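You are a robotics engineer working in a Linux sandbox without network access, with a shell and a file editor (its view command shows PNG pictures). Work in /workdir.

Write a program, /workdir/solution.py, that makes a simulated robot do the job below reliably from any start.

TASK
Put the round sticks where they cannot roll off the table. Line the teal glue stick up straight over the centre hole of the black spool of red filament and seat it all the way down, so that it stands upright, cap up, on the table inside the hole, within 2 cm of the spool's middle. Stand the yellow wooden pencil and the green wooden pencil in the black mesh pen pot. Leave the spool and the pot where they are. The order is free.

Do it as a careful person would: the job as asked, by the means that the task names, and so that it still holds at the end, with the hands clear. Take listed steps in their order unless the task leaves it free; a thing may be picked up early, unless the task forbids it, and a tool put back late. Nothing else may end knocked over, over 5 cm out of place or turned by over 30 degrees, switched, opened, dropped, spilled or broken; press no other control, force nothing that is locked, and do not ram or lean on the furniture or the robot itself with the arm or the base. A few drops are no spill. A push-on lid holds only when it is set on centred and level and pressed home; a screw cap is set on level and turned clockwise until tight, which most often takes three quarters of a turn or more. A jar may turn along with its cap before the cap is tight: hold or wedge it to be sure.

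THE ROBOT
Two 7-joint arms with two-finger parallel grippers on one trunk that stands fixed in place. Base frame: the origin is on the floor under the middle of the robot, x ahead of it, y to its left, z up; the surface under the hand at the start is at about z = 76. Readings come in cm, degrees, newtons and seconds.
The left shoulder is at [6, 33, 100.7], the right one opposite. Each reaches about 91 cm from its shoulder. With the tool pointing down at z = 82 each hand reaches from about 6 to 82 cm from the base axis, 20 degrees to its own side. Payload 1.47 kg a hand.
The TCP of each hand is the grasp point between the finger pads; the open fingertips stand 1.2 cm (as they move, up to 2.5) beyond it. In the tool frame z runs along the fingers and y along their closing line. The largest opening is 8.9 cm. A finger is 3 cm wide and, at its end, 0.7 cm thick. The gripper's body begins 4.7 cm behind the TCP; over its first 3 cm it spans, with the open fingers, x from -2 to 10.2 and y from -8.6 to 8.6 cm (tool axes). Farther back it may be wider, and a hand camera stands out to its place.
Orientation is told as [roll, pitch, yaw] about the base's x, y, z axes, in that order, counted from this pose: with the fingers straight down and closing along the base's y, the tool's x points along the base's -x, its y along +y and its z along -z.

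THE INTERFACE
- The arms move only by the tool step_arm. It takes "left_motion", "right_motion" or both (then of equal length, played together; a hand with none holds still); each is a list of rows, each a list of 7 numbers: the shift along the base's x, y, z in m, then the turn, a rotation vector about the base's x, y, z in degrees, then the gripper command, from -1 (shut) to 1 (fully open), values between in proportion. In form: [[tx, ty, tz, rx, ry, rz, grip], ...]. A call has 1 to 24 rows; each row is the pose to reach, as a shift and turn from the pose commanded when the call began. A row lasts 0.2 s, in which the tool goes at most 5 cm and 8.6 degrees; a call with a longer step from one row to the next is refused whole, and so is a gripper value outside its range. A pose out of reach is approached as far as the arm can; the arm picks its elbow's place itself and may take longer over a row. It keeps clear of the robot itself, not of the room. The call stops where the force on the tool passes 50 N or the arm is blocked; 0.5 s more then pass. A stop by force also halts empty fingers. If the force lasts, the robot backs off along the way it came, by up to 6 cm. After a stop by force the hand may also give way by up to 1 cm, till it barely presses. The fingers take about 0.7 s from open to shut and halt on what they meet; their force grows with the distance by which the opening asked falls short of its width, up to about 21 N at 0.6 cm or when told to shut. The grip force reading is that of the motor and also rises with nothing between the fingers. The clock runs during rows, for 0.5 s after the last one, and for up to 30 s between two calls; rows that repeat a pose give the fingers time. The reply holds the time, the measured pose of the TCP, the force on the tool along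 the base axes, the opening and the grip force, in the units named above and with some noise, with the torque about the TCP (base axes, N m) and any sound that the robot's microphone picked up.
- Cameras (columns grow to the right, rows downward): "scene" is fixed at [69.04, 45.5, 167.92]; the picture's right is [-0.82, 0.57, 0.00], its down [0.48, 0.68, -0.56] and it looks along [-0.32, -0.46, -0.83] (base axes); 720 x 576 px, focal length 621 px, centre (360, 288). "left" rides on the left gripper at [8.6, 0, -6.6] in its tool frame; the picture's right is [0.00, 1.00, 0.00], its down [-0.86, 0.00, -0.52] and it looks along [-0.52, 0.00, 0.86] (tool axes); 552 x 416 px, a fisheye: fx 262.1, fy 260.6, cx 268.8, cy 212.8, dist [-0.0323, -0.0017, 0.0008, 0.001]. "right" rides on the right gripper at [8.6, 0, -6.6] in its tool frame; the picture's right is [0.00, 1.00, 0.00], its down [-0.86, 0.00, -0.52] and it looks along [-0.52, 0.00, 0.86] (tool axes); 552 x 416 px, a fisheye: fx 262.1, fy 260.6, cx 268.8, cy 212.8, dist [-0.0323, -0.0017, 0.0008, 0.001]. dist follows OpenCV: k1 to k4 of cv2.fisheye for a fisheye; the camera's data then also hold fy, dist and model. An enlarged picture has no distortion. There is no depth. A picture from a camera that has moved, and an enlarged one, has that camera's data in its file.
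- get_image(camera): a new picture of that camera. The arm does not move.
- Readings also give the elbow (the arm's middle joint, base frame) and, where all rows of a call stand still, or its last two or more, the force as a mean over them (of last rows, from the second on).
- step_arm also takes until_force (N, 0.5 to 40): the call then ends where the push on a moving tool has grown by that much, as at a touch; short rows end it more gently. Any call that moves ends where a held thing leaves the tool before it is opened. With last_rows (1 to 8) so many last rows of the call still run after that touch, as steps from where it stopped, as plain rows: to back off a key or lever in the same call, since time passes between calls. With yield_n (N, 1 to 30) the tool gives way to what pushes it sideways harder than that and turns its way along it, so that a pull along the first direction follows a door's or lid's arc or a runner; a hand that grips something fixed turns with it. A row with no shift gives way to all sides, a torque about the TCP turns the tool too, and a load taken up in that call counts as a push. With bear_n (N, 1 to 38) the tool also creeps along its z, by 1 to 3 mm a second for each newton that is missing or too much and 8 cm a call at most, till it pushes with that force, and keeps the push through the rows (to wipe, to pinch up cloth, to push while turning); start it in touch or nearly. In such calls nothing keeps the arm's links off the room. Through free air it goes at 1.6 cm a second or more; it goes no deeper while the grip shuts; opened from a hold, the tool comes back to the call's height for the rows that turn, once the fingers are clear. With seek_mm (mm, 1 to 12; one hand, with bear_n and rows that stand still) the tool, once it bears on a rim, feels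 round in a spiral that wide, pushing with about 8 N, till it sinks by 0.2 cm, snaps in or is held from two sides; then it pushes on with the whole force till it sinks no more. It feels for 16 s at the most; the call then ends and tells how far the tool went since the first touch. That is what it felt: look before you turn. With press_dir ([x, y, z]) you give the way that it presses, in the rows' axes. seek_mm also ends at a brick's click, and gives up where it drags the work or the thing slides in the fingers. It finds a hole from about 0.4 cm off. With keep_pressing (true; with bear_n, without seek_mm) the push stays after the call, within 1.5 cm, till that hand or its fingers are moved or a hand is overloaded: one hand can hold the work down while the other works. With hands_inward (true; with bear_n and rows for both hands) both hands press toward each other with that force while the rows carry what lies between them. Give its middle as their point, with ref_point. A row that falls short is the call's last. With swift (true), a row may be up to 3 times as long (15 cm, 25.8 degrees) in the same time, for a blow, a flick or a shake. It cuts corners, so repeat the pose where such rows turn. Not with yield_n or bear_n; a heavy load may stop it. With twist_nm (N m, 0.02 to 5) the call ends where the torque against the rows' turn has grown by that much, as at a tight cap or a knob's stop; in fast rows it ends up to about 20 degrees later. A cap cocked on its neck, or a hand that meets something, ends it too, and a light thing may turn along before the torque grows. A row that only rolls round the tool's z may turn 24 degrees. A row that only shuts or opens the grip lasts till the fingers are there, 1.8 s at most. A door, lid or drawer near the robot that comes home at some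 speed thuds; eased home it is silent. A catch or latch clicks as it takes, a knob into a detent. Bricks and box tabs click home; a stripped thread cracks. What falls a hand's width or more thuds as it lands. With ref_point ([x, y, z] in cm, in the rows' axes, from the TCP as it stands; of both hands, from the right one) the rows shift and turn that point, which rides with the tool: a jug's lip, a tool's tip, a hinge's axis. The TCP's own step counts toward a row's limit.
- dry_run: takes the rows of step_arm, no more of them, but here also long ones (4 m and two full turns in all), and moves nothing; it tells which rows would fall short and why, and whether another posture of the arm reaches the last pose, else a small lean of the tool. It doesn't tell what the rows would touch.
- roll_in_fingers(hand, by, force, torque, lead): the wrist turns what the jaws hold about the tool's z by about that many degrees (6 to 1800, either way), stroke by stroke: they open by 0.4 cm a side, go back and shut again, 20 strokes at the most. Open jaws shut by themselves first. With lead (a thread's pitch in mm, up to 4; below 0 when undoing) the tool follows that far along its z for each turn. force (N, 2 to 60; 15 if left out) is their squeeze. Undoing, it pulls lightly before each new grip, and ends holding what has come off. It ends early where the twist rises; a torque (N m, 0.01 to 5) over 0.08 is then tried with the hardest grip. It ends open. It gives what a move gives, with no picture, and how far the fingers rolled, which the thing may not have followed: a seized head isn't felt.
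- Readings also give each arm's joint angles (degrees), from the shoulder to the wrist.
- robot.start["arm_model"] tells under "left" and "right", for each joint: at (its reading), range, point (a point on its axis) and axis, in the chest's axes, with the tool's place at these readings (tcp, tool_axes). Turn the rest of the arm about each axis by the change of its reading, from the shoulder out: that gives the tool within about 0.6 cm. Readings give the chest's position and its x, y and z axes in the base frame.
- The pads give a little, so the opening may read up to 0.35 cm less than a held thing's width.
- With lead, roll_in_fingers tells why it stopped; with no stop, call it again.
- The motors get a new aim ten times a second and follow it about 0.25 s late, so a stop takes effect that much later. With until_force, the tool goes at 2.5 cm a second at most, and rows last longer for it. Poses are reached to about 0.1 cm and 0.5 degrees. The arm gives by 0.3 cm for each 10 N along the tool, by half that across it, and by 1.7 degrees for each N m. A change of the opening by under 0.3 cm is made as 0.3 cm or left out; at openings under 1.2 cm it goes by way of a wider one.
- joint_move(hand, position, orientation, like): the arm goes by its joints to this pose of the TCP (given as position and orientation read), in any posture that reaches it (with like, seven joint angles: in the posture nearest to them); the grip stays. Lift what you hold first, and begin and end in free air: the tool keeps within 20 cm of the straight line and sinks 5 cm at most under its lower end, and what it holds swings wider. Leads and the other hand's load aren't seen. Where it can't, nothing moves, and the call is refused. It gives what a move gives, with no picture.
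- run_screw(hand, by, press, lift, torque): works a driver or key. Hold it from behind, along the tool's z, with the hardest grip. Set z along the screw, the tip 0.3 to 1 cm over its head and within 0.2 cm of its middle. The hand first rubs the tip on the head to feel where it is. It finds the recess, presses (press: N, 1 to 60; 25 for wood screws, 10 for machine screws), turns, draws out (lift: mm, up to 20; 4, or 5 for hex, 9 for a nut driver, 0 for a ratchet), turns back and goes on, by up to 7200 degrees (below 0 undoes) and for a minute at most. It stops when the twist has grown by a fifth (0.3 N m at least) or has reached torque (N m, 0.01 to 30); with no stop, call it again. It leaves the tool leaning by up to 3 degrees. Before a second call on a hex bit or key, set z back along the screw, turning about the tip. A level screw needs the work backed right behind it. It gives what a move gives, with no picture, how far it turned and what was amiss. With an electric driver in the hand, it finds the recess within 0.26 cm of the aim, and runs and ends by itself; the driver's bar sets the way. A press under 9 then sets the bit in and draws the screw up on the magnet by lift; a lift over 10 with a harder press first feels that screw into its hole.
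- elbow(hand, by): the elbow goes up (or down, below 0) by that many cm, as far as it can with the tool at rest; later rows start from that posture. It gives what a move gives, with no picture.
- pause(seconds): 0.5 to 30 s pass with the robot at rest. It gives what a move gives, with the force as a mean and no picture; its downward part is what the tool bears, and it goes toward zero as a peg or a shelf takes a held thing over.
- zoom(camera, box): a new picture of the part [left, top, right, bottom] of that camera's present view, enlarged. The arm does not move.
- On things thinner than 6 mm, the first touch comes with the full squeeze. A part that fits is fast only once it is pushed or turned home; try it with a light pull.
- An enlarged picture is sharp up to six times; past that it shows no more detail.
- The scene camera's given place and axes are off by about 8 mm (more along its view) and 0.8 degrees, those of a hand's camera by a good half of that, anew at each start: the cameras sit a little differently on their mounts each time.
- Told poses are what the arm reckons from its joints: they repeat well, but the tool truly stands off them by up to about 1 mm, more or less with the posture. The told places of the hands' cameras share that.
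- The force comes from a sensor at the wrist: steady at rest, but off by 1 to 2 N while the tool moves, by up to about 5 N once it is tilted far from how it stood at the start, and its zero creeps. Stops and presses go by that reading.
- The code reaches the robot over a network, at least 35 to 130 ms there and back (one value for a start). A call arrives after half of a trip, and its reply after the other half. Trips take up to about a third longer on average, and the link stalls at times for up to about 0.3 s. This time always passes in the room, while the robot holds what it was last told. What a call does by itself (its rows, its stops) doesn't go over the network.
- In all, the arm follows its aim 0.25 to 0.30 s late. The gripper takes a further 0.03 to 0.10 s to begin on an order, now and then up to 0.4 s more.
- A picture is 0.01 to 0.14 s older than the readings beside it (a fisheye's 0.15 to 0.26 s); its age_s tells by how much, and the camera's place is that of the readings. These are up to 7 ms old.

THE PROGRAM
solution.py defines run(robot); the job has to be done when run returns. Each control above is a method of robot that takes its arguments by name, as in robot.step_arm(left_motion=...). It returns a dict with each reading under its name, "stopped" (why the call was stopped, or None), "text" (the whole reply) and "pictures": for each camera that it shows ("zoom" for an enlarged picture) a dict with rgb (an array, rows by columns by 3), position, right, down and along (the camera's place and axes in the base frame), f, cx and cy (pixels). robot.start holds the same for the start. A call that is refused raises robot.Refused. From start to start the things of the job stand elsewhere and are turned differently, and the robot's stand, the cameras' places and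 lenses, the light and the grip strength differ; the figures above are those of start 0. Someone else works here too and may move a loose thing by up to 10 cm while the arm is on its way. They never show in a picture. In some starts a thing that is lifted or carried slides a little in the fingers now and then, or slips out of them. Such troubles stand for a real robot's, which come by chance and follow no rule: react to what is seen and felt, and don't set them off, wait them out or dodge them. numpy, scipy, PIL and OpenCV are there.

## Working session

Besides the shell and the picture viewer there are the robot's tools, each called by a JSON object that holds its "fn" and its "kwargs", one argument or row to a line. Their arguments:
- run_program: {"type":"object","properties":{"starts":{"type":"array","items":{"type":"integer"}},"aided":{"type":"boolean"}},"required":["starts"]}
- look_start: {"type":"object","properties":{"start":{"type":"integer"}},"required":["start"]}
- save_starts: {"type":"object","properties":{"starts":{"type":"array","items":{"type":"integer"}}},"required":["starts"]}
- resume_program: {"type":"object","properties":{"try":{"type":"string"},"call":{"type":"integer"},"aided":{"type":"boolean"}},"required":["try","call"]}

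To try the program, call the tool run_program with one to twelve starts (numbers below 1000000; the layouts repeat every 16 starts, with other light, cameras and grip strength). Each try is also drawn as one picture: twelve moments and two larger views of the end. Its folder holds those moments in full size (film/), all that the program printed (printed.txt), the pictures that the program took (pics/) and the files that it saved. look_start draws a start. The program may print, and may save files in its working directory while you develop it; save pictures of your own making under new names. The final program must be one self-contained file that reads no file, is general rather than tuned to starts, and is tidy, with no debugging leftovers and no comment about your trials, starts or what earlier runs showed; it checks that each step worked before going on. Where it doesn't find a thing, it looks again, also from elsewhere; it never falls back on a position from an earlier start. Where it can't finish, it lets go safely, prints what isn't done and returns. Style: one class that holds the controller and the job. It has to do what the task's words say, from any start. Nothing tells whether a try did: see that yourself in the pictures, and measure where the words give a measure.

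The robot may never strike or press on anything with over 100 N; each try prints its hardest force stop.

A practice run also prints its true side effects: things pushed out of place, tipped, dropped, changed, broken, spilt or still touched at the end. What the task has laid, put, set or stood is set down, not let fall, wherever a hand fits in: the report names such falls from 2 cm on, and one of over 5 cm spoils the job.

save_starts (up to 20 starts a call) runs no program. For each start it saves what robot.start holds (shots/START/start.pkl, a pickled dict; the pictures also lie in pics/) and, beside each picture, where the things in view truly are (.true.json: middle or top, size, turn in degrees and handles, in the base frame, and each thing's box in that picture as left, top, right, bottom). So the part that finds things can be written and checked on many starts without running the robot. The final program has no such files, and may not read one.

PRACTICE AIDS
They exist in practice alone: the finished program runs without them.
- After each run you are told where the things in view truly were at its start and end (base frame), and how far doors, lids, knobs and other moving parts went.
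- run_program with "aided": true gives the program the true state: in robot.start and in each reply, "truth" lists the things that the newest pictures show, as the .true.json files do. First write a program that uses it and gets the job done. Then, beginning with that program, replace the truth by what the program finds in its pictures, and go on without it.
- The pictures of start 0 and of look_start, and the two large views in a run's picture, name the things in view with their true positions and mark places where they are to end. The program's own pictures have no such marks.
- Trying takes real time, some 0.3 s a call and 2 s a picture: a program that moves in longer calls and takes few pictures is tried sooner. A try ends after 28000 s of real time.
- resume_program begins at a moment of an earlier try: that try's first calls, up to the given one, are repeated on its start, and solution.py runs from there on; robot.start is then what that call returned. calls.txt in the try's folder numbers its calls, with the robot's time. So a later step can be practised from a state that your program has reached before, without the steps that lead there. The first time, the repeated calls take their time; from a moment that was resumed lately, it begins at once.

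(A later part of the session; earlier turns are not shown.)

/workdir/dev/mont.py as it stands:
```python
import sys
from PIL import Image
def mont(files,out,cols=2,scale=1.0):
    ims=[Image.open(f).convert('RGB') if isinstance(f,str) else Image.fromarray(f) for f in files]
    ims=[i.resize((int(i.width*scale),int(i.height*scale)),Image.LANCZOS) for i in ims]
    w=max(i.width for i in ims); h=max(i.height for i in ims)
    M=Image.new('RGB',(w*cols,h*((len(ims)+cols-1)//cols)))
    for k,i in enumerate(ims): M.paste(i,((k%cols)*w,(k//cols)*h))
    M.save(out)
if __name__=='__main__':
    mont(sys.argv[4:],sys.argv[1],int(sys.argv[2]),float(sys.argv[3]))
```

```bash
cd /workdir/dev; sed -n 520,760p main.py
```

```text
        """How high over the table each of the hand's boxes is in each pose."""
        boxes = self.hand_boxes(gap)
        boxes[:, 0, 1] = -boxes[:, 1, 1]
        rise = self.tool_axes(poses)[:, None, None, 2] * boxes
        return poses[:, 2:3] - TABLE + rise.min(2).sum(-1)

    def tip_height(self, pose, gap):
        """How high the fingertips are over the table, or over the spool when they are above it."""
        spool, height = HOLDERS["spool"], self.hand_heights(pose[None], gap)[0, 0]
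        off_centre = np.linalg.norm((pose[:3] - self.places.get("spool", np.inf))[:2])
        if off_centre < spool["radius"] + 2 and pose[2] > spool["top"] + 0.5:
            return height - (spool["top"] + 0.05 - TABLE)
        return height

    def stick_room(self, name, sticks, balls):
        """How far each of these poses of a stick is from the nearest ball."""
        offsets = balls[:, :3] - sticks[:, None, :3]
        half = STICKS[name]["length"] / 2
        along = np.clip(np.sum(offsets * sticks[:, None, 3:], -1, keepdims=True), -half, half)
        distances = np.linalg.norm(offsets - along * sticks[:, None, 3:], axis=-1) - balls[:, 3]
        return distances.min(1, initial=99) - STICKS[name]["radius"]

    def carried(self, poses, held):
        """Where a stick that is held so in the tool frame is in each pose."""
        axes = self.tool_axes(poses)
        return np.c_[poses[:, :3] + axes @ held[:3], axes @ held[3:]]

    def held_at(self, pose, stick):
        """A stick's place in the tool frame, once the fingers have centred it."""
        axes = self.tool_axes(pose)
        return np.r_[(stick[:3] - pose[:3]) @ axes * [1, 0, 1], self.unit(stick[3:] @ axes * [1, 0, 1])]

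    def yaw_at(self, hand, point, turn):
        """The yaw that is turned so far from the bearing of a point seen from the shoulder.
        The wrist's last joint is in the middle of its range at a turn of 180."""
        return self.bearing(point - SHOULDER[hand]) + SIDE[hand] * turn

    def strain(self, hand, poses):
        """A cost for poses that stretch, fold or wind up the arm, or that went wrong before."""
        wrist = np.linalg.norm(poses[:, :3] - 24.7 * self.tool_axes(poses)[..., 2] - SHOULDER[hand], axis=1)
        turn = SIDE[hand] * (poses[:, 5] - self.yaw_at(hand, poses[:, :3], 0))
        cost = np.interp(wrist, [5, 35, 56, 67, 90], [5, 0, 0, 2, 15])
        cost += np.maximum(np.abs(turn - 180) - 145, 0) / 30
        for pose in self.failed_poses:
            cost += 3 * np.exp(-np.sum(((poses - pose) / [2, 2, 4, 15, 15, 25]) ** 2, 1))
        return cost

    def crowding(self, poses, gap):
        """A cost for poses in which the hand may meet something unknown."""
        near = self.clutter[np.linalg.norm(self.clutter - poses[:, :3].mean(0), axis=1) < 38]
        return np.sqrt(np.clip(1 - self.hand_distances(poses, gap, near) / 2.5, 0, 1).sum(1))

    def grip_pose(self, name, stick, hold, gap, pitch, yaw):
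        """The pose in which the fingers are round a stick, hold cm from its top. Of the two yaws
        in line with a stick that isn't upright, the nearer one is taken."""
        if abs(stick[5]) < 0.985:
            yaw += (self.bearing(stick[3:]) - yaw + 90) % 180 - 90
        pose = np.r_[stick[:3] + (hold - STICKS[name]["length"] / 2) * stick[3:], 0.0, pitch, yaw]
        pose[:3] -= 1.1 * self.tool_axes(pose)[:, 2]
        pose[2] -= min(self.tip_height(pose, gap), 0)
        return pose

    def grips(self, hand, name):
        """The ways in which a hand may take a stick, the best first."""
        spec, stick = STICKS[name], self.places[name]
        ends = (1, -1) if "pencil" in name else (1,)
        turns = range(30, 331, 30) if abs(stick[5]) >= 0.985 else (60, 180, 300)
        balls, found = self.obstacles(without=[name]), []
        for gap in spec["gaps"]:
            options = []
            for end, hold, pitch, turn in itertools.product(ends, spec["holds"], (0, -20, 20, 45), turns):
                turned = stick * [1, 1, 1, end, end, end]
                pose = self.grip_pose(name, turned, hold, gap, pitch, self.yaw_at(hand, stick[:3], turn))
                held = self.held_at(pose, turned)
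                if -50 < self.slant(held) - spec["leans"][0] < 79:
                    options.append({"end": end, "hold": hold, "gap": gap, "pose": pose, "held": held})
            if not options:
                continue
            poses = np.array([option["pose"] for option in options])
            room = np.min([self.hand_room(poses + np.r_[rise * UP, 0, 0, 0], gap, balls) for rise in (0, 3, 7)], 0)
            room = np.minimum(room, self.hand_heights(poses, gap)[:, 2:].min(1))
            costs = (self.strain(hand, poses) + self.crowding(poses, gap) + 1.5 * np.maximum(2.5 - room, 0)
                     + np.abs(poses[:, 4]) / 8 + np.abs(poses[:, 5]) / 600)
            for option, cost, clear in zip(options, costs, room > 0.0):
                if clear:
                    cost += 0.9 * (spec["holds"][0] - option["hold"]) + 0.6 * (spec["gaps"][0] - gap)
                    found.append({**option, "cost": cost})
        return sorted(found, key=lambda option: option["cost"])

    @staticmethod
    def slant(held):
        """The tool's pitch at which a stick that is held so hangs plumb."""
        return np.degrees(np.arctan2(-held[3], held[5]))

    def seats(self, hand, name, held, yaw_now):
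        """The ways in which a held stick may be stood in its holder, the best first."""
        spec = STICKS[name]
        holder, centre = HOLDERS[spec["holder"]], self.places[spec["holder"]]
        depth, gap = holder["top"] - holder["floor"], spec["gaps"][0]
        balls, others = self.obstacles(without=[name]), self.obstacles(without=[name, *HOLDERS])
        inside = others[np.linalg.norm(others[:, :2] - centre[:2], axis=1) < holder["radius"] + 3.5]
        offsets = np.r_[[0 * UP], 0.8 * self.ring(8), 1.4 * self.ring(12)] if len(inside) else [0 * UP]
        lean, turn, x, y = np.array([(lean, turn, *offset[:2]) for lean in spec["leans"]
                                     for turn in range(20, 341, 20) for offset in offsets]).T
        poses = np.c_[np.zeros((len(lean), 4)), self.slant(held) - lean, self.yaw_at(hand, centre, turn)]
        sticks = self.carried(poses, held)
        axes = sticks[:, 3:]
        span = axes * depth / axes[:, 2:]
        feet = np.c_[centre[0] + x, centre[1] + y, np.full(len(x), holder["floor"] + depth / 2)] - span / 2
        poses[:, :3] = feet - self.spine(name, sticks)[:, 1]
        draw = np.c_[span / depth, np.zeros((len(span), 3))]
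        over = poses + draw * (inside[:, 2].max(initial=holder["top"]) + 2.5 - holder["floor"])
        back = poses - np.c_[6 * self.tool_axes(poses)[..., 2], np.zeros((len(span), 3))]

        off_centre = np.linalg.norm((np.array([feet, feet + span]) - centre)[..., :2], axis=-1).max(0)
        play = np.minimum(holder["bore"] - spec["radius"] - off_centre,
                          self.stick_room(name, self.carried(poses, held), others) + 0.7)
        room = np.min([self.hand_room(way, gap, balls) for way in (poses, poses + 4 * draw, back)], 0)
        room = np.minimum(room, self.hand_heights(poses, gap).min(1))
        costs = (self.strain(hand, poses) + self.strain(hand, over) + self.crowding(poses, gap) / 2
                 + 3 * np.maximum(1.6 - play, 0) + 1.5 * np.maximum(2.5 - room, 0)
                 + np.abs(poses[:, 5] - yaw_now) / 200 + np.abs(turn - 180) * np.abs(poses[:, 4]) / 6000)
        found, turns = [], set()
        for index in np.argsort(costs):
            if room[index] > 0.0 and play[index] > 0.0 and turn[index] not in turns:
                turns.add(turn[index])
                found.append({"over": over[index], "pose": poses[index], "back": back[index], "cost": costs[index]})
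        return found

    def route(self, start, goal, gap, load=None):
        """Way points from start to goal at the lowest height that keeps clear of everything."""
        balls = self.obstacles(without=[load["name"]] if load else [])
        for height in TABLE + np.arange(9, 37, 2):
            ways = [np.r_[end[:2], max(end[2], height), end[3:]] for end in (start, goal)]
            poses = np.r_[[ways[0]], self.between(ways, 2.0, 8.0)]
            heights = self.hand_heights(poses, gap)
            room = min(self.hand_room(poses, gap, balls).min(), heights[:, :2].min() - 3, heights[:, 3:].min() - 11)
            if load:
                sticks = self.carried(poses, load["held"])
                room = min(room, self.stick_room(load["name"], sticks, balls).min(),
                           self.spine(load["name"], sticks)[..., 2].min() - TABLE - 2.5)
            if room > 1.9:
                break
        return [*ways, goal]

    def reachable(self, hand, ways):
        poses = self.between([self.pose(hand), *ways], 80.0, 60.0)
        try:
            return "would fall short" not in self.robot.dry_run(**self.motion(hand, poses[:24]))["text"]
        except self.robot.Refused:
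            return False

    def reachable_seat(self, hand, load, before=(), margin=0.0):
        """The best seat for a load that the arm gets to after the given way points, with so much
        reach to spare, or None."""
        start = before[-1] if len(before) else self.pose(hand)
        for seat in self.seats(hand, load["name"], load["held"], start[5])[:8]:
            over = seat["over"] + np.r_[margin * self.unit(seat["over"][:3] - SHOULDER[hand]), 0, 0, 0]
            route = self.route(start, over, 2 * STICKS[load["name"]]["radius"], load)
            if self.reachable(hand, [*before, *route, seat["pose"], seat["back"]]):
                return seat
        return None

    def shortlist(self, hand, name):
        """A hand's best grips on a stick, a few at each pitch, ranked by how well they also put it in."""
        chosen = []
        for grip in self.grips(hand, name):
            yaws = [other["pose"][5] for other in chosen if other["pose"][4] == grip["pose"][4]]
            if len(yaws) < 3 and all(abs(yaw - grip["pose"][5]) > 5 for yaw in yaws):
                chosen.append(grip)
        for grip in chosen:
            seats = self.seats(hand, name, grip["held"], grip["pose"][5])
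            grip["cost"] += (seats[0]["cost"] if seats else np.inf) - SIDE[hand] * self.places[name][1] / 40
        return sorted((grip for grip in chosen if grip["cost"] < np.inf), key=lambda grip: grip["cost"])

    def choose_grip(self, name):
        """A hand and a grip with which a stick can be both taken and put in; the other hand makes way."""
        grips = {hand: self.shortlist(hand, name) for hand in SIDE}
        hands = sorted((hand for hand in SIDE if grips[hand]), key=lambda hand: grips[hand][0]["cost"])
        for margin, hand in itertools.product((1.5, 0.0), hands):
            self.make_way(hand, [self.places[name], self.places[STICKS[name]["holder"]]])
            for grip in grips[hand]:
                ways = [*self.route(self.pose(hand), self.above(grip["pose"], STAGES[0]), grip["gap"]), grip["pose"]]
                if self.reachable(hand, ways) and self.reachable_seat(hand, {"name": name, **grip}, ways, margin):
                    return hand, grip
        raise RuntimeError("no hand has room and reach to take it and put it in")

    # ------------------------------------------------------------------ moving

    def command(self, control, **arguments):
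        """Calls one of the robot's moving controls and keeps its readings. A refusal is a setback like any other."""
        try:
            self.state = control(**arguments)
        except self.robot.Refused as refusal:
            raise RuntimeError(refusal) from refusal

    def pose(self, hand):
        pose = np.r_[self.state[f"{hand}_position"], self.state[f"{hand}_orientation"]]
        pose[5] += 360 * round((self.yaw[hand] - pose[5]) / 360)
        return pose

    def gap(self, hand):
        return self.state[f"{hand}_finger_gap"]

    def joints(self, hand):
        return self.state[f"{hand}_joint angles"]

    @staticmethod
    def above(pose, rise):
        return pose + [0, 0, rise, 0, 0, 0]

    @staticmethod
    def between(ways, step, turn, eased=False):
        """Poses through the way points, at most step (cm) and turn (degrees) apart."""
        poses = []
        for start, end in zip(ways, ways[1:]):
            span = max(np.linalg.norm((end - start)[:3]) / step, np.linalg.norm((end - start)[3:]) / turn)
            shares = np.linspace(0, 1, int(span * (1.5 if eased else 1)) + 2)[1:, None]
            poses.append(start + (end - start) * (shares ** 2 * (3 - 2 * shares) if eased else shares))
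        return np.concatenate(poses)

    def motion(self, hand, poses):
        """These poses as the rows of a call."""
        start = self.pose(hand)
        turns = Rotation.from_matrix(self.tool_axes(poses) @ self.tool_axes(start).T).as_rotvec(degrees=True)
        for index in range(1, len(turns)):
            options = turns[index] + np.outer([-360, 0, 360], self.unit(turns[index]))
            turns[index] = options[np.argmin(np.linalg.norm(options - turns[index - 1], axis=1))]
        rows = np.c_[(poses - start)[:, :3] / 100, turns, np.full(len(poses), self.grip[hand])]
        return {f"{hand}_motion": rows.tolist()}

    def play(self, hand, poses, **guard):
        """Runs a hand through poses. Returns whether its guard ended that early; raises for other stops."""
        for first in range(0, len(poses), 20):
            part = poses[first:first + 20]
            self.command(self.robot.step_arm, **self.motion(hand, part), **guard)
            self.yaw[hand] = part[:, 5].mean()
            stopped, now = self.state["stopped"], self.pose(hand)
            if stopped and guard and "changed by as much" in stopped:
                return True
            if stopped:
```

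```bash
cd /workdir/dev; cat dbg.py force2.py summ.py build.sh; cat /tmp/cfg.py; cat rp.py; cat pf.py
```

```text
# ---------------- development wrapper
import traceback, time, pickle
np.set_printoptions(precision=2, suppress=True, linewidth=220)
class Spy:
    def __init__(s, robot):
        s._r = robot; s.start = robot.start; s.Refused = robot.Refused; s.n = 0; s.truth = []; s.f = open('log.txt', 'w'); s.t = 0; s.shots = []; s.last = []
    def log(s, *a):
        print(f'[{len(s.shots)} {s.t:.0f}]', *a, file=s.f, flush=True)
    def __getattr__(s, k):
        def call(**kw):
            s.n += k != "dry_run"
            try: r = getattr(s._r, k)(**kw)
            except s.Refused as e:
                s.log('REFUSED', k, str(e)[:200]); raise
            s.t = r.get('time_s', s.t)
            if k == 'get_image' and r.get('truth') is not None:
                s.truth = (s.truth if kw['camera'] == 'right' else []) + r['truth']; s.last = r['truth']
            if k == 'dry_run' and 'short' in r['text']: s.log('  dry', r['text'][:170])
            if r.get('stopped') and 'changed by as much' not in r['stopped']: s.log('STOP', r['stopped'][:150])
            if 'out of reach' in r.get('text', '') and k == 'step_arm': s.log('SHORT', [l for l in r['text'].split('\n') if 'out of reach' in l][0][:200])
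            snd = [l for l in r.get('text', '').split('\n') if 'sound' in l or 'heard' in l]
            if snd: s.log('SOUND', snd)
            if k == 'joint_move': s.log('joint_move', r[kw['hand'] + '_joint angles'])
            return r
        return call
TN = {'spool': 'filament spool', 'pot': 'pen pot', 'glue stick': 'glue stick', 'yellow pencil': 'pencil', 'green pencil': 'pencil'}
class Dbg(StickTidier):
    def log(s, *a): s.robot.log(*a)
    def err(s, n, p):
        ts = [t for t in s.robot.truth if t['name'] == TN[n] and 'centre' in t]
        if not ts: return ''
        t = min(ts, key=lambda t: np.linalg.norm(np.array(t['centre']) - p[:3])); d = p[:3] - t['centre']
        if n in HOLDERS: return f'e{d[:2]}'
        dz = t['foot_top_z'][1] - t['foot_top_z'][0]
        if 'pencil' in n and abs(p[5]) < .3:
            u = s.unit(p[3:] * [1, 1, 0]); return f"e[a{d@u:.2f} l{d@np.cross(UP,u):.2f} z{d[2]:.2f} y{(s.bearing(u)-t['yaw']+90)%180-90:.1f}]"
        return f"e{d} dz{abs(p[5])*STICKS[n]['length']+np.sqrt(1-min(1,p[5]**2))*2*STICKS[n]['radius']:.1f}/{dz:.1f}"
    def observe(s, names=THINGS, views=None):
        views = views or s.look(); old = dict(s.places)
        seen = super().observe(names, views); out = []
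        for n in names:
            if n not in seen: out.append(f'{n[:3]} UNSEEN'); continue
            p = s.places[n]; mt = s.holder_match if n in HOLDERS else s.stick_match
            m = '/'.join(f'{mt(v, n, p[None])[0]:.2f}'[1:] for v in views)
            if p is old.get(n): out.append(f'{n[:3]}= {m}'); continue
            mv = f' MOVED{s.shift(n, old[n], p):.1f}' if n in old and s.shift(n, old[n], p) > 1.5 else ''
            out.append(f"{n[:3]}{np.round(p[:2] if n in HOLDERS else p[[0,1,2,5]],1)} r{s.ranges[n]:.0f} {m} {s.err(n, p)}{mv}{' IN' if n in STICKS and s.in_place(n) else ''}")
        s.log('  obs', ' | '.join(out).replace('  ', ' ').replace('  ', ' ').replace('[ ', '['))
        return seen
    def choose_grip(s, name):
        h, g = super().choose_grip(name); s.log('GRIP', name, h, np.round(g['pose'], 1), 'hold', g['hold'], 'gap', g['gap'], 'cost', round(g['cost'], 1)); return h, g
    def reachable_seat(s, hand, load, before=(), margin=0):
        r = super().reachable_seat(hand, load, before, margin)
        if not len(before): s.log(' seat', r and (np.round(r['pose'], 1), round(float(r['cost']), 1)))
        return r
    def check_load(s, hand):
        old = s.load['held']; r = super().check_load(hand); n = s.load['name']; h = s.load['held']; p = s.carried(s.pose(hand)[None], h)[0]
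        s.log(f" held {h[[0,2]]} slant {s.slant(h):.1f} was {old[[0,2]]} {s.slant(old):.1f} z{s.pose(hand)[2]:.0f}", s.err(n, p), 'SLID' if s.shift(n, old, h) > 1 else ''); return r
    def feel(s, hand, goal, step=0.5):
        r = super().feel(hand, goal, step)
        if r: s.log(f" touch z{s.pose(hand)[2]:.2f} goal {goal[2]:.2f} F", s.state[hand + '_force'], 'J', [round(j) for j in s.state[hand + '_joint angles']])
        return r
    def set_gap(s, hand, gap):
        super().set_gap(hand, gap)
        if gap == 0: s.log(' shut', s.gap(hand))
    def look_closely(s, point):
        s.log('LOOK', point); return super().look_closely(point)
    def put_back(s, hand):
        s.log('PUTBACK'); super().put_back(hand)
    def put_away(s, name):
        try: super().put_away(name)
        except Exception as e:
            s.log('TROUBLE', name, e); raise
    def calibrate(s, hand):
        super().calibrate(hand); s.log('cal', hand, s.mount_error[hand])
    def picture(s, hand):
        p = super().picture(hand)
        s.robot.shots.append(dict(hand=hand, t=s.robot.t, truth=s.robot.last, pose=s.pose(hand), gap=s.gap(hand), load=s.load and dict(s.load), places=dict(s.places), ranges=dict(s.ranges), mount=s.mount_error[hand]))
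        return p
def run(robot):
    spy = Spy(robot); c = Dbg(spy)
    try: c.do_job()
    except Exception:
        spy.log(traceback.format_exc()); print('CRASH', traceback.format_exc()[-400:])
    spy.log('END', [c.in_place(n) for n in STICKS], time.process_time())
    pickle.dump(spy.shots, open('shots.pkl', 'wb'))


# ---------------- forced drops on or against the holders
class Forced(Dbg):
    def __init__(s, robot):
        super().__init__(robot); s.rng = np.random.default_rng(); s.left = dict(FORCE)
    def put_in(s, hand, name):
        if s.left.get(name[:3]):
            where, lo, hi, z = s.left.pop(name[:3])
            s.move(hand, s.above(s.pose(hand), 7)); p = s.pose(hand)
            for _ in range(20):
                g = p.copy(); g[4] = s.slant(s.load['held']) - 90 + s.rng.uniform(0, 10); g[5] += s.rng.uniform(-30, 30)
                g[:3] += s.places[where] + s.heading(s.rng.uniform(0, 360)) * s.rng.uniform(lo, hi) + z * UP - s.carried(g[None], s.load['held'])[0, :3]
                if s.hand_room(g[None], 1, s.obstacles([name]))[0] > .5 and s.stick_room(name, s.carried(g[None], s.load['held']), s.obstacles([name]))[0] > .3 and s.reachable(hand, s.route(p, g, 1, s.load)):
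                    s.travel(hand, g); s.log('TEST drop', name, np.round(g, 1))
                    s.set_gap(hand, 4); s.move(hand, s.above(s.pose(hand), 4)); s.set_gap(hand, 0)
                    raise RuntimeError('forced slip')
        super().put_in(hand, name)
Dbg = Forced
import sys,re,glob,collections,numpy as np
stat=collections.defaultdict(list)
for f in sorted(sum([glob.glob(f'/workdir/runs/{a}*/log.txt') for a in sys.argv[1:]],[])):
    print('==',f.split('/')[-2])
    for l in open(f):
        l=l.rstrip(); tag=l.split(']')[0]+']'
        if ' obs ' in l:
            for part in l.split(' obs ')[1].split(' | '):
                n=part[:3]; m=re.search(r' r(\d+) .* e\[(.*?)\]',part); note='MOVED' in part and ' IN' not in part
                if m:
                    v=[float(x) for x in re.findall(r'-?\d+\.?\d*',m.group(2))]; r=int(m.group(1))
                    e=abs(v[1]) if m.group(2)[0]=='a' else np.hypot(v[0],v[1])
                    stat[(n if n in('spo','pot','glu') else 'pen'+('IN' if ' IN' in part else ''),'near' if r<35 else 'far')].append(e)
                    if e>0.8 or (m.group(2)[0]=='a' and (abs(v[0])>1.3 or abs(v[2])>.3)): note=True
                if note: print('   ',tag,part)
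                if 'UNSEEN' in part: stat[(n,'unseen')].append(0)
        elif re.search('TROUBLE|STOP|SHORT|REFUSED|SLID|LOOK|PUTBACK|SOUND|Traceback|Error|END|dry|joint_move|TEST',l): print('   ',l[:190])
        elif ' held ' in l:
            m=re.search(r'slant (\S+) was .*\] (\S+) z',l); stat[('slant','')].append(abs(float(m.group(1))-float(m.group(2))))
            if stat[('slant','')][-1]>3: print('   ',l[:150])
        elif ' cal ' in l and '-c' in sys.argv: print('   ',l)
        elif 'GRIP' in l and (float(l.split()[-1])>3 or not re.search('hold (3.8 gap 3.0|2.9 gap 6.0)',l)): print('   ',l)
        elif ' seat ' in l and (l.endswith('None') or float(l.split()[-1][:-1])>4.5): print('   ',l)
print(' '.join(f'{k[0]}-{k[1]}:n{len(v)} m{np.median(v):.2f} x{max(v):.2f};' if k[1]!='unseen' else f'{k[0]}-unseen:{len(v)};' for k,v in sorted(stat.items())))
#!/bin/bash
cd /workdir/dev
if [ "$1" = final ]; then cp main.py ../solution.py; else cat main.py dbg.py $1 > ../solution.py; fi
python3 -m py_compile ../solution.py && rm -rf ../__pycache__
FORCE = {'glu': ('spool', 2, 6, 6.5), 'yel': ('spool', 3, 8, 6), 'gre': ('pot', 4, 7, 11.5)}
import sys,glob,pickle,types,time,os
from geo import *
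from main import *
np.set_printoptions(precision=2,suppress=True,linewidth=200)
def run_dirs(*pre): return sorted(sum([glob.glob(f'/workdir/runs/{a}*') for a in pre],[]))
def shots(d):
    S=pickle.load(open(d+'/shots.pkl','rb')); F=sorted([f for f in glob.glob(d+'/pics/*.png') if not os.path.basename(f).startswith('000')],key=lambda f:int(os.path.basename(f).split('_')[0]))
    assert len(F)==len(S),(len(F),len(S))
    for s,f in zip(S,F): s['file']=f; assert s['hand'] in os.path.basename(f)
    return S
def ctl(): return StickTidier(types.SimpleNamespace(start=load(0)))
def view(c,s): return c.make_view(s['hand'],loadpic(s['file']))
import sys,subprocess
from rp import *
files=[]
for a in sys.argv[3:]:
    r,ks=a.split(':'); S=shots(run_dirs(r)[0])
    for k in ks.split(','): files+=[S[int(k)-2]['file'],S[int(k)-1]['file']]
subprocess.run(['python3','mont.py','/tmp/m.png',sys.argv[1],sys.argv[2]]+files)
```

```bash
cd /workdir/runs; grep -n -B6 -A3 "STOP" 019_start2/log.txt 019_start12/log.txt | cut -c1-330
```

```text
019_start2/log.txt-3-[8 33]   obs spo[53.1 34.8] r50 .65/.27 e[-0.16 -0.05] | pot[44.8 14.9] r49 .69/.24 e[-0.24 -0.07] | glu[57.4 51.2 80.9 -1. ] r52 .93/.69 e[-0.11 -0.03 0.05] dz9.7/9.7 | yel[42.3 -0.6 76.4 0. ] r54 .88/.55 e[a-0.78 l0.06 z-0.02 y0.5] | gre[54.2 -35.9 76.4 0. ] r50 .32/.67 e[a0.44 l-0.14 z-0.02 y0.7]
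019_start2/log.txt-4-[8 33] GRIP glue stick left [57.4 51.2 83.9  0.   0.  79.5] hold 2.9 gap 6.0 cost 1.1
019_start2/log.txt-5-[10 45]   obs spo UNSEEN | pot UNSEEN | glu[57.4 51.1 80.9 -1. ] r23 .97/.71 e[-0.11 -0.05 0.05] dz9.7/9.7 | yel[42.3 -0.6 76.4 0. ] r54 .00/.57 e[a-0.80 l0.08 z-0.02 y0.5] | gre[54.2 -35.8 76.4 0. ] r50 .00/.68 e[a0.39 l-0.16 z-0.02 y0.6]
019_start2/log.txt-6-[12 50]   obs glu[57.4 50.9 80.9 -1. ] r18 .97/.62 e[-0.09 -0.27 0.05] dz9.7/9.7
019_start2/log.txt-7-[14 53]   obs glu[57.5 51.1 80.9 -1. ] r15 .99/.59 e[-0.03 -0.06 0.05] dz9.7/9.7
019_start2/log.txt-8-[14 57]  shut 2.48
019_start2/log.txt:9:[14 66] STOP stopped in row 11 (left hand): the force on the tool passed its limit at 57 N (the readings are from after the stop); the commanded pose is now the me
019_start2/log.txt-10-[14 66] PUTBACK
019_start2/log.txt-11-[14 76]  touch z83.92 goal 76.00 F [0.3, 0.0, 0.4] J [102, -93, -76, 102, -90, 104, -77]
019_start2/log.txt-12-[14 85] TROUBLE glue stick stopped in row 11 (left hand): the force on the tool passed its limit at 57 N (the readings are from after the stop); the commanded pose is now the measured one
--
019_start12/log.txt-3-[8 33]   obs spo[46.2 10.7] r51 .77/.47 e[0.01 -0.13] | pot[48.4 -29.1] r47 .49/.69 e[-0.16 -0.09] | glu[48.7 48.2 80.9 -1. ] r47 .99/.93 e[0.15 0.07 0.05] dz9.7/9.7 | yel[34.9 11.2 76.4 0. ] r47 .68/.89 e[a-0.65 l0.05 z-0.02 y0.0] | gre[47.5 -42.5 76.4 0. ] r48 .53/.92 e[a-0.57 l-0.09 z-0.02 y-0.4]
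019_start12/log.txt-4-[8 33] GRIP glue stick left [48.7 48.2 83.9  0.   0.  79.6] hold 2.9 gap 6.0 cost 1.3
019_start12/log.txt-5-[10 44]   obs spo= .00/.46 | pot[48.4 -29.2] r47 .00/.69 e[-0.16 -0.17] | glu[48.6 48.1 80.9 -1. ] r23 .99/.92 e[0.11 -0.03 0.05] dz9.7/9.7 | yel= .00/.88 | gre[47.5 -42.5 76.4 0. ] r48 .00/.92 e[a-0.58 l-0.09 z-0.02 y-0.5]
019_start12/log.txt-6-[12 49]   obs glu[48.6 47.9 80.9 -1. ] r18 .98/.91 e[0.06 -0.19 0.05] dz9.7/9.7
019_start12/log.txt-7-[14 52]   obs glu[48.6 48.1 80.9 -1. ] r15 .99/.86 e[0.13 -0.05 0.05] dz9.7/9.7
019_start12/log.txt-8-[14 56]  shut 2.44
019_start12/log.txt:9:[14 64] STOP stopped in row 10 (left hand): the force on the tool passed its limit at 64 N (the readings are from after the stop); the commanded pose is now the me
019_start12/log.txt-10-[14 64] PUTBACK
019_start12/log.txt-11-[14 74]  touch z84.04 goal 76.00 F [-0.1, -0.3, 0.2] J [31, 12, -51, 130, 14, 43, -130]
019_start12/log.txt-12-[14 84] TROUBLE glue stick stopped in row 10 (left hand): the force on the tool passed its limit at 64 N (the readings are from after the stop); the commanded pose is now the measured one
```

```bash
cd /workdir/runs; grep -v " dry \|SHORT" 019_start3/log.txt | sed -n '1,200p' | cut -c1-300 | grep -n -A28 "TEST drop yellow"
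```

```text
51:[56 220] TEST drop yellow pencil [54.  12.9 84.5  0.   3.8 27.5]
52-[56 223]  shut 0.0
53-[56 230] TROUBLE yellow pencil forced slip
54-[58 233]   obs spo= .47/.29 | pot= .24/.51 | glu= .36/.76 | yel UNSEEN | gre= .29/.70
55-[58 233] LOOK [58.08 15.03 85.93]
56-[60 238]   obs spo= .61/.29 | pot= .28/.50 | glu[59.3 12.3 80.9 -1. ] r33 .96/.82 e[0.25 -0.1 0.05] dz9.7/9.7 IN | yel UNSEEN | gre= .39/.68
57-[60 238] LOOK [ 47.53 -21.12  76.  ]
58-[62 245]   obs spo= .47/.37 | pot= .27/.61 | glu= .82/.81 | yel UNSEEN | gre[48.9 -22.1 83.6 -0.8] r30 .26/.73 e[0.17 -0.16 0.05] dz14.3/14.6 IN
59-[62 245] LOOK [48.  5. 76.]
60-[64 252]   obs spo= .54/.30 | pot= .52/.51 | glu= .76/.78 | yel UNSEEN | gre= .60/.70
61-[64 252] LOOK [45. 35. 76.]
62-[66 259]   obs spo= .55/.30 | pot= .00/.50 | glu= .79/.82 | yel UNSEEN | gre= .00/.73
63-[66 259] LOOK [ 45. -30.  76.]
64-[68 267]   obs spo= .47/.23 | pot= .25/.58 | glu= .82/.75 | yel UNSEEN | gre[48.8 -22. 83.6 -0.8] r30 .29/.70 e[0.12 -0.07 0.12] dz14.4/14.6 IN
65-[68 267] LOOK [ 66. -15.  76.]
66-[70 274]   obs spo= .48/.28 | pot= .25/.51 | glu[59.1 12.3 80.9 -1. ] r35 .87/.98 e[0.09 -0.08 0.05] dz9.7/9.7 IN | yel UNSEEN | gre[48.8 -21.9 83.7 -0.8] r27 .27/.74 e[0.05 0. 0.19] dz14.6/14.6 IN
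67-[70 274] LOOK [66. 20. 76.]
68-[72 283]   obs spo= .60/.30 | pot= .00/.49 | glu[58.9 12.3 80.9 -1. ] r28 .95/.75 e[-0.09 -0.14 0.05] dz9.7/9.7 IN | yel UNSEEN | gre= .00/.57
69-[72 283] LOOK [ 50. -55.  76.]
70-[74 291]   obs spo= .47/.00 | pot= .24/.00 | glu= .74/.00 | yel UNSEEN | gre UNSEEN
71-[74 291] LOOK [50. 58. 76.]
72-[76 300]   obs spo= .00/.31 | pot= .00/.54 | glu= .00/.70 | yel UNSEEN | gre= .00/.67
73-[76 308] END [np.True_, False, np.True_] 53.869086071
```

```bash
cd /workdir/dev; python3 pf.py 2 1 019_start3:58,60,72; grep -v " dry \|SHORT" ../runs/019_start2/log.txt | cut -c1-260 | grep -A40 "TEST drop green"
```

```text
[54 232] TEST drop green pencil [ 43.5  16.   89.6   0.3   0.2 -88.1]
[54 236]  shut 0.0
[54 244] TROUBLE green pencil forced slip
[56 247]   obs spo= .52/.22 | pot= .57/.19 | glu= .61/.65 | yel= .69/.49 | gre[44.9 10.4 83.8 0.7] r44 .93/.89 e[1.17 -1.05 -2.32] dz13.2/1.0 MOVED15.6
[56 247] LOOK [44.87 10.45 83.78]
[58 251]   obs spo= .44/.21 | pot= .59/.19 | glu= .60/.65 | yel[45.7 15.7 83.6 -0.8] r31 .90/.71 e[-0.59 -0.34 0.1 ] dz14.3/14.6 IN | gre[51. 9.3 76.4 -0. ] r39 .86/.00 e[a6.77 l4.59 z-7.12 y40.2] MOVED17.5
[58 257] GRIP green pencil left [51.2  3.3 78.5  0.   0.  91.2] hold 2.6 gap 3.0 cost 4.3
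[60 264]   obs spo= .28/.22 | pot= .33/.18 | glu= .81/.68 | yel= 0.08/.70 | gre[37. 21.6 76.4 -0. ] r37 .54/.00 e[a-6.24 l-8.94 z-7.12 y42.9] MOVED19.0
[60 274] TROUBLE green pencil it has moved
[62 274]   obs spo= .53/.21 | pot= .26/.19 | glu= .68/.67 | yel= .74/.71 | gre[44.7 10.1 83.9 0.7] r44 .91/.87 e[1.03 -1.39 -2.2 ] dz13.3/1.0 MOVED19.4
[62 274] LOOK [44.73 10.11 83.9 ]
[64 279]   obs spo= .40/.20 | pot= .59/.20 | glu= .83/.67 | yel[45.9 15.9 83.7 -0.8] r31 .72/.69 e[-0.37 -0.11 0.19] dz14.6/14.6 IN | gre= 0.16/.88
[64 288] GRIP green pencil left [42.4  6.8 89.5  0.   0.  54.7] hold 2.6 gap 3.0 cost 2.1
[66 293]   obs spo= .44/.22 | pot= .26/.19 | glu= .00/.67 | yel[45.6 15.2 83.7 -0.8] r30 .77/.69 e[-0.68 -0.83 0.19] dz14.6/14.6 IN | gre= 0.19/.85
[68 298]   obs gre[44.4 9.5 83.9 0.7] r22 .71/.18 e[0.71 -2.01 -2.2 ] dz13.3/1.0
[70 300]   obs gre[44.3 13.5 83.5 0.8] r25 .78/0.13 e[-2.04 -2.53 0.02] dz14.2/14.6 MOVED4.5 IN
[72 307]   obs spo= .55/.21 | pot= .56/.17 | glu= .47/.66 | yel[45.9 16. 83.6 -0.8] r42 .73/.68 e[-0.39 -0.01 0.14] dz14.5/14.6 IN | gre[44.8 10.4 83.8 0.7] r44 .93/.88 e[1.14 -1.07 -2.31] dz13.3/1.0 MOVED3.4
[72 307] LOOK [44.84 10.43 83.79]
[74 311]   obs spo= .45/.21 | pot= .54/.20 | glu= .80/.64 | yel[45.7 15.6 83.6 -0.8] r31 .88/.69 e[-0.65 -0.39 0.14] dz14.3/14.6 IN | gre[51.1 9.2 76.4 -0. ] r39 .86/.00 e[a6.95 l4.62 z-7.12 y40.3] MOVED17.7
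[74 317] GRIP green pencil right [  51.2    3.2   78.5    0.     0.  -268.7] hold 2.6 gap 3.0 cost 4.8
[76 332]   obs spo= .58/.24 | pot= .59/.32 | glu= .58/.82 | yel= 0.23/0.17 | gre UNSEEN
[76 351] TROUBLE green pencil it is no longer in sight
[78 354]   obs spo= .53/.21 | pot= .55/.19 | glu= .58/.66 | yel= .33/.67 | gre[44.9 10.3 83.7 0.7] r44 .92/.87 e[1.23 -1.15 -2.43] dz13.3/1.0 MOVED17.5
[78 354] LOOK [44.93 10.35 83.67]
[80 358]   obs spo= .45/.20 | pot= .54/.18 | glu= .83/.67 | yel[45.6 15.6 83.6 -0.8] r31 .90/.65 e[-0.65 -0.38 0.14] dz14.2/14.6 IN | gre[51. 9.6 76.4 -0. ] r39 .86/0.00 e[a6.45 l4.54 z-7.12 y40.2] MOVED17.3
[80 364] GRIP green pencil left [51.1  3.6 78.5  0.   0.  91.2] hold 2.6 gap 3.0 cost 4.6
[82 371]   obs spo= .29/.21 | pot= .31/.16 | glu= .85/.69 | yel= 0.16/.62 | gre[36.9 21.8 76.4 -0. ] r37 .56/.00 e[a-6.49 l-8.94 z-7.12 y43.1] MOVED18.9
[82 381] TROUBLE green pencil it has moved
[84 381]   obs spo= .54/.21 | pot= .55/.16 | glu= .59/.68 | yel= .35/.63 | gre[44.9 10.3 83.7 0.7] r44 .93/.88 e[1.21 -1.17 -2.42] dz13.3/1.0 MOVED19.5
[84 381] LOOK [44.91 10.33 83.68]
[86 385]   obs spo= .42/.20 | pot= .58/.18 | glu= .77/.66 | yel[45.9 15.9 83.7 -0.8] r31 .71/.65 e[-0.35 -0.12 0.2 ] dz14.6/14.6 IN | gre= 0.14/.86
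[86 394] GRIP green pencil left [42.6  7.1 89.3  0.   0.  54.2] hold 2.6 gap 3.0 cost 2.3
[88 399]   obs spo= .40/.22 | pot= .24/.17 | glu= .00/.66 | yel[45.7 15.2 83.7 -0.8] r30 .81/.67 e[-0.65 -0.83 0.2 ] dz14.6/14.6 IN | gre= 0.18/.83
[90 404]   obs gre[44.5 10.2 83.7 0.8] r22 .69/.35 e[0.82 -1.34 -2.42] dz13.6/1.0
[92 406]   obs gre[44.8 10.2 83.7 0.7] r19 .76/.69 e[1.08 -1.33 -2.42] dz13.2/1.0
[92 410]  shut 0.0
[92 417] TROUBLE green pencil the fingers did not close on it
[94 417]   obs spo= .53/.21 | pot= .56/.16 | glu= .50/.66 | yel[45.9 16. 83.6 -0.8] r42 .75/.66 e[-0.37 -0. 0.13] dz14.5/14.6 IN | gre= .84/.79
[94 417] LOOK [44.78 10.17 83.68]
[96 422]   obs spo= .44/.20 | pot= .59/.18 | glu= .82/.65 | yel[45.9 15.9 83.7 -0.8] r31 .70/.66 e[-0.36 -0.12 0.19] dz14.6/14.6 IN | gre= 0.13/.81
[96 430] GRIP green pencil left [ 42.3   6.5  89.2   0.  -20.   56.3] hold 2.6 gap 3.0 cost 4.8
```

View /tmp/m.png

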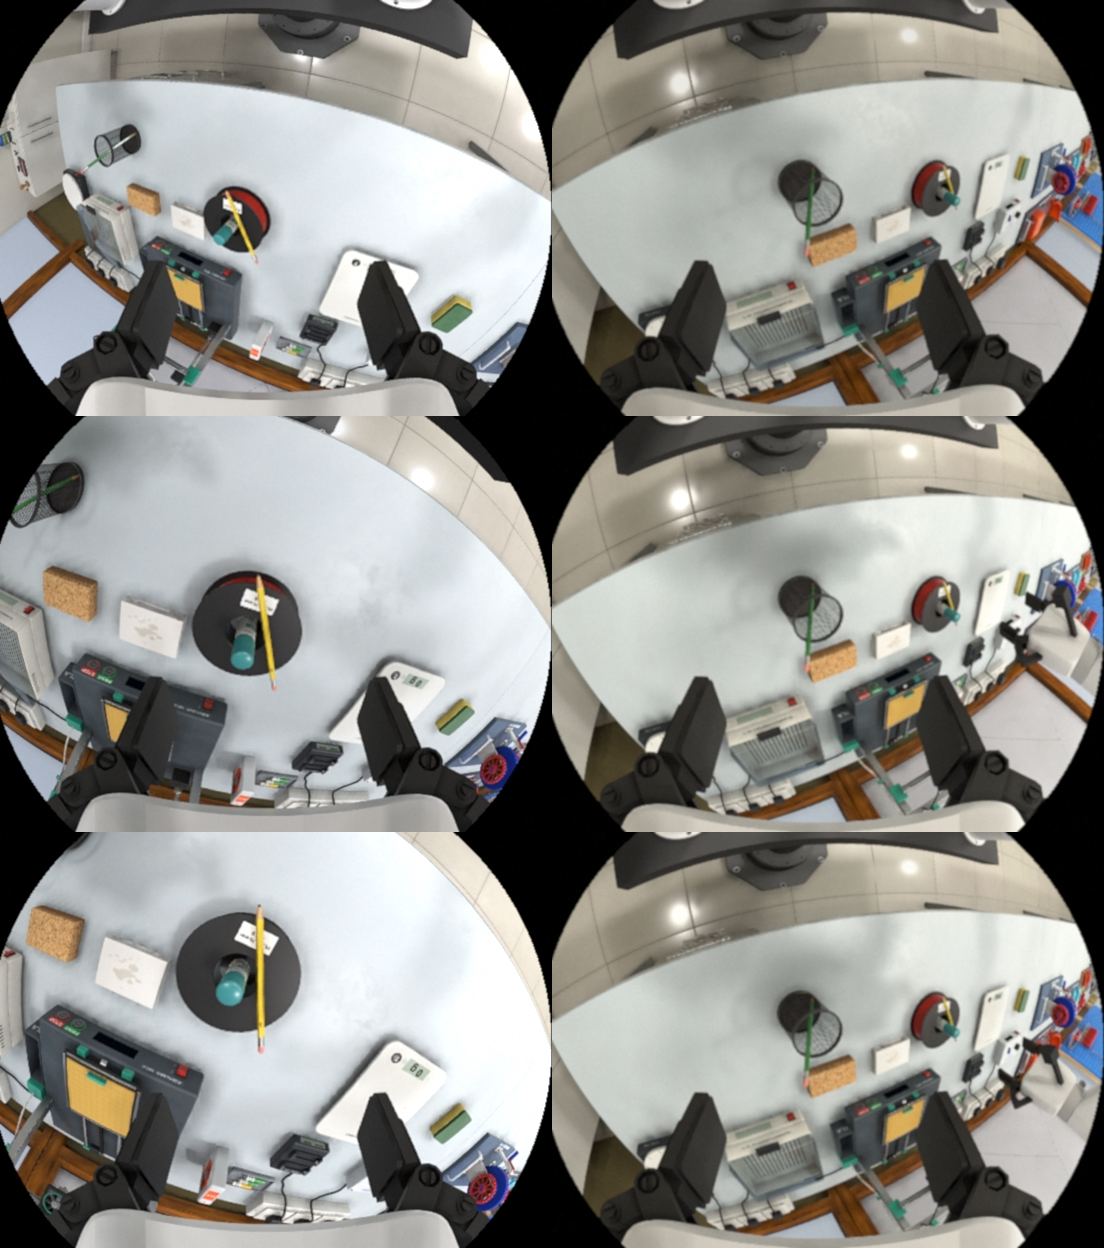

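```bash
cd /workdir/dev; cat edit.py; cat t_obs.py; cat t_fp.py
```

```text
s=open('/workdir/dev/main.py').read()
def sub(a,b):
    global s
    assert s.count(a)==1,(s.count(a),a)
    s=s.replace(a,b)
def between(a,b,new):
    global s
    i=s.index(a); j=s.index(b,i); s=s[:i]+new+s[j:]
def save(): open('/workdir/dev/main.py','w').write(s)
# replays observe on recorded pairs with its own running memory and lists errors against truth
from rp import *
import multiprocessing as mp, collections
TN = {'spool': 'filament spool', 'pot': 'pen pot', 'glue stick': 'glue stick', 'yellow pencil': 'pencil', 'green pencil': 'pencil'}
def one(d):
    S=shots(d); c=ctl(); out=[]; held=None; known={}
    S=[s for s in S if s['mount'].any()]
    for k in range(0,len(S)-1,2):
        a,b=S[k],S[k+1]
        for s in (a,b): c.mount_error[s['hand']]=s['mount']
        V=[view(c,s) for s in (a,b)]; L=a['load'] and a['load']['name']
        if held and not L and a['ranges'].get(held)==np.inf: c.places[held],c.ranges[held]=a['places'][held],np.inf
        held=L; old=dict(c.places)
        seen=c.observe([n for n in THINGS if n!=L],V); T=a['truth']+b['truth']
        for n in THINGS:
            if n==L: continue
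            ts=[t for t in T if t['name']==TN[n] and 'centre' in t]
            if n not in seen: out.append((d[-10:],k,n,'unseen',0,0,0,0)); continue
            p=c.places[n]
            if not ts or p is old.get(n): continue
            t=min(ts,key=lambda t:np.linalg.norm(np.array(t['centre'])-p[:3])); e=p[:3]-t['centre']
            if n in HOLDERS: e[2]=0
            if 'pencil' in n and abs(p[5])<.3: e=e-p[3:]*np.clip(e@p[3:],-1.3,1.3)
            mt=c.holder_match if n in HOLDERS else c.stick_match
            out.append((d[-10:],k,n,'IN' if n in STICKS and c.in_place(n) else 'out',np.linalg.norm(e),round(c.ranges[n]),np.round([mt(v,n,p[None])[0] for v in V],2),np.round(p,1),np.round(e,1)))
    return out
if __name__=='__main__':
    with mp.Pool(2) as P: R=sum(P.map(one,run_dirs(*sys.argv[1:])),[])
    g=collections.defaultdict(list)
    for r in R: g[r[2],r[3]].append(r[4])
    print('; '.join(f'{k[0][:3]} {k[1]} n{len(v)} m{np.median(v):.2f} x{max(v):.2f}' for k,v in sorted(g.items())))
    for r in R:
        if r[4]>0.9: print(*r)
from rp import *
import multiprocessing as mp
def one(d):
    S=shots(d); c=ctl(); out=[]
    S=[s for s in S if s['mount'].any()]
    for k in range(0,len(S)-2,4):
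        a,b=S[k],S[k+1]; assert a['hand']=='left'
        for s in (a,b): c.mount_error[s['hand']]=s['mount']
        V=[view(c,s) for s in (a,b)]; nxt=S[k+2]['places']
        for n in STICKS:
            if a['load'] and a['load']['name']==n: continue
            c.places={m:p for m,p in nxt.items() if m!=n}
            W=[]
            for v,s in zip(V,(a,b)):
                col=STICKS[n]['paint'][0]; m=np.zeros(v[col].shape,np.uint8)
                for t in s['truth']+a['truth']+b['truth']:
                    if t['name']==('pencil' if 'pencil' in n else 'glue stick'):
                        p=np.array(t['centre']); ball=p+np.random.default_rng(0).normal(size=(200,3))@np.eye(3)
                        u=c.unit(ball-p)*(9.5 if 'pencil' in n else 5.5)
                        if t['foot_top_z'][1]<77.5: u=np.outer([-9.5,9.5,-9.5,9.5],c.heading(t['yaw']))+np.outer([-1.5,-1.5,1.5,1.5],c.heading(t['yaw']+90))
                        px=c.project(v,p+u).astype(np.int32); cv2.fillConvexPoly(m,cv2.convexHull(px),1)
                for P in (a['places'],nxt):
                    if n in P:
                        px=c.project(v,c.spine(n,P[n],12)).astype(np.int32); cv2.polylines(m,[px],False,1,int(900/np.linalg.norm(P[n][:3]-v['origin'])))
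                W.append({**v,col:v[col]*(1-cv2.dilate(m,np.ones((7,7))))})
            p=c.find_stick(n,W)
            if p is not None:
                ms=[c.stick_match(v,n,p[None])[0] for v in W]
                if max(ms)>0.25: out.append((max(ms),d[-10:],k,n[:3],np.round(p,1),np.round(ms,2),os.path.basename(a['file'])))
    return out
if __name__=='__main__':
    with mp.Pool(2) as P: R=sum(P.map(one,run_dirs(*sys.argv[1:])),[])
    R.sort(key=lambda r:-r[0]); print(len(R),'over .3:',sum(r[0]>.3 for r in R),'over .4:',sum(r[0]>.4 for r in R))
    for r in R[:28]: print(*r[1:])
```

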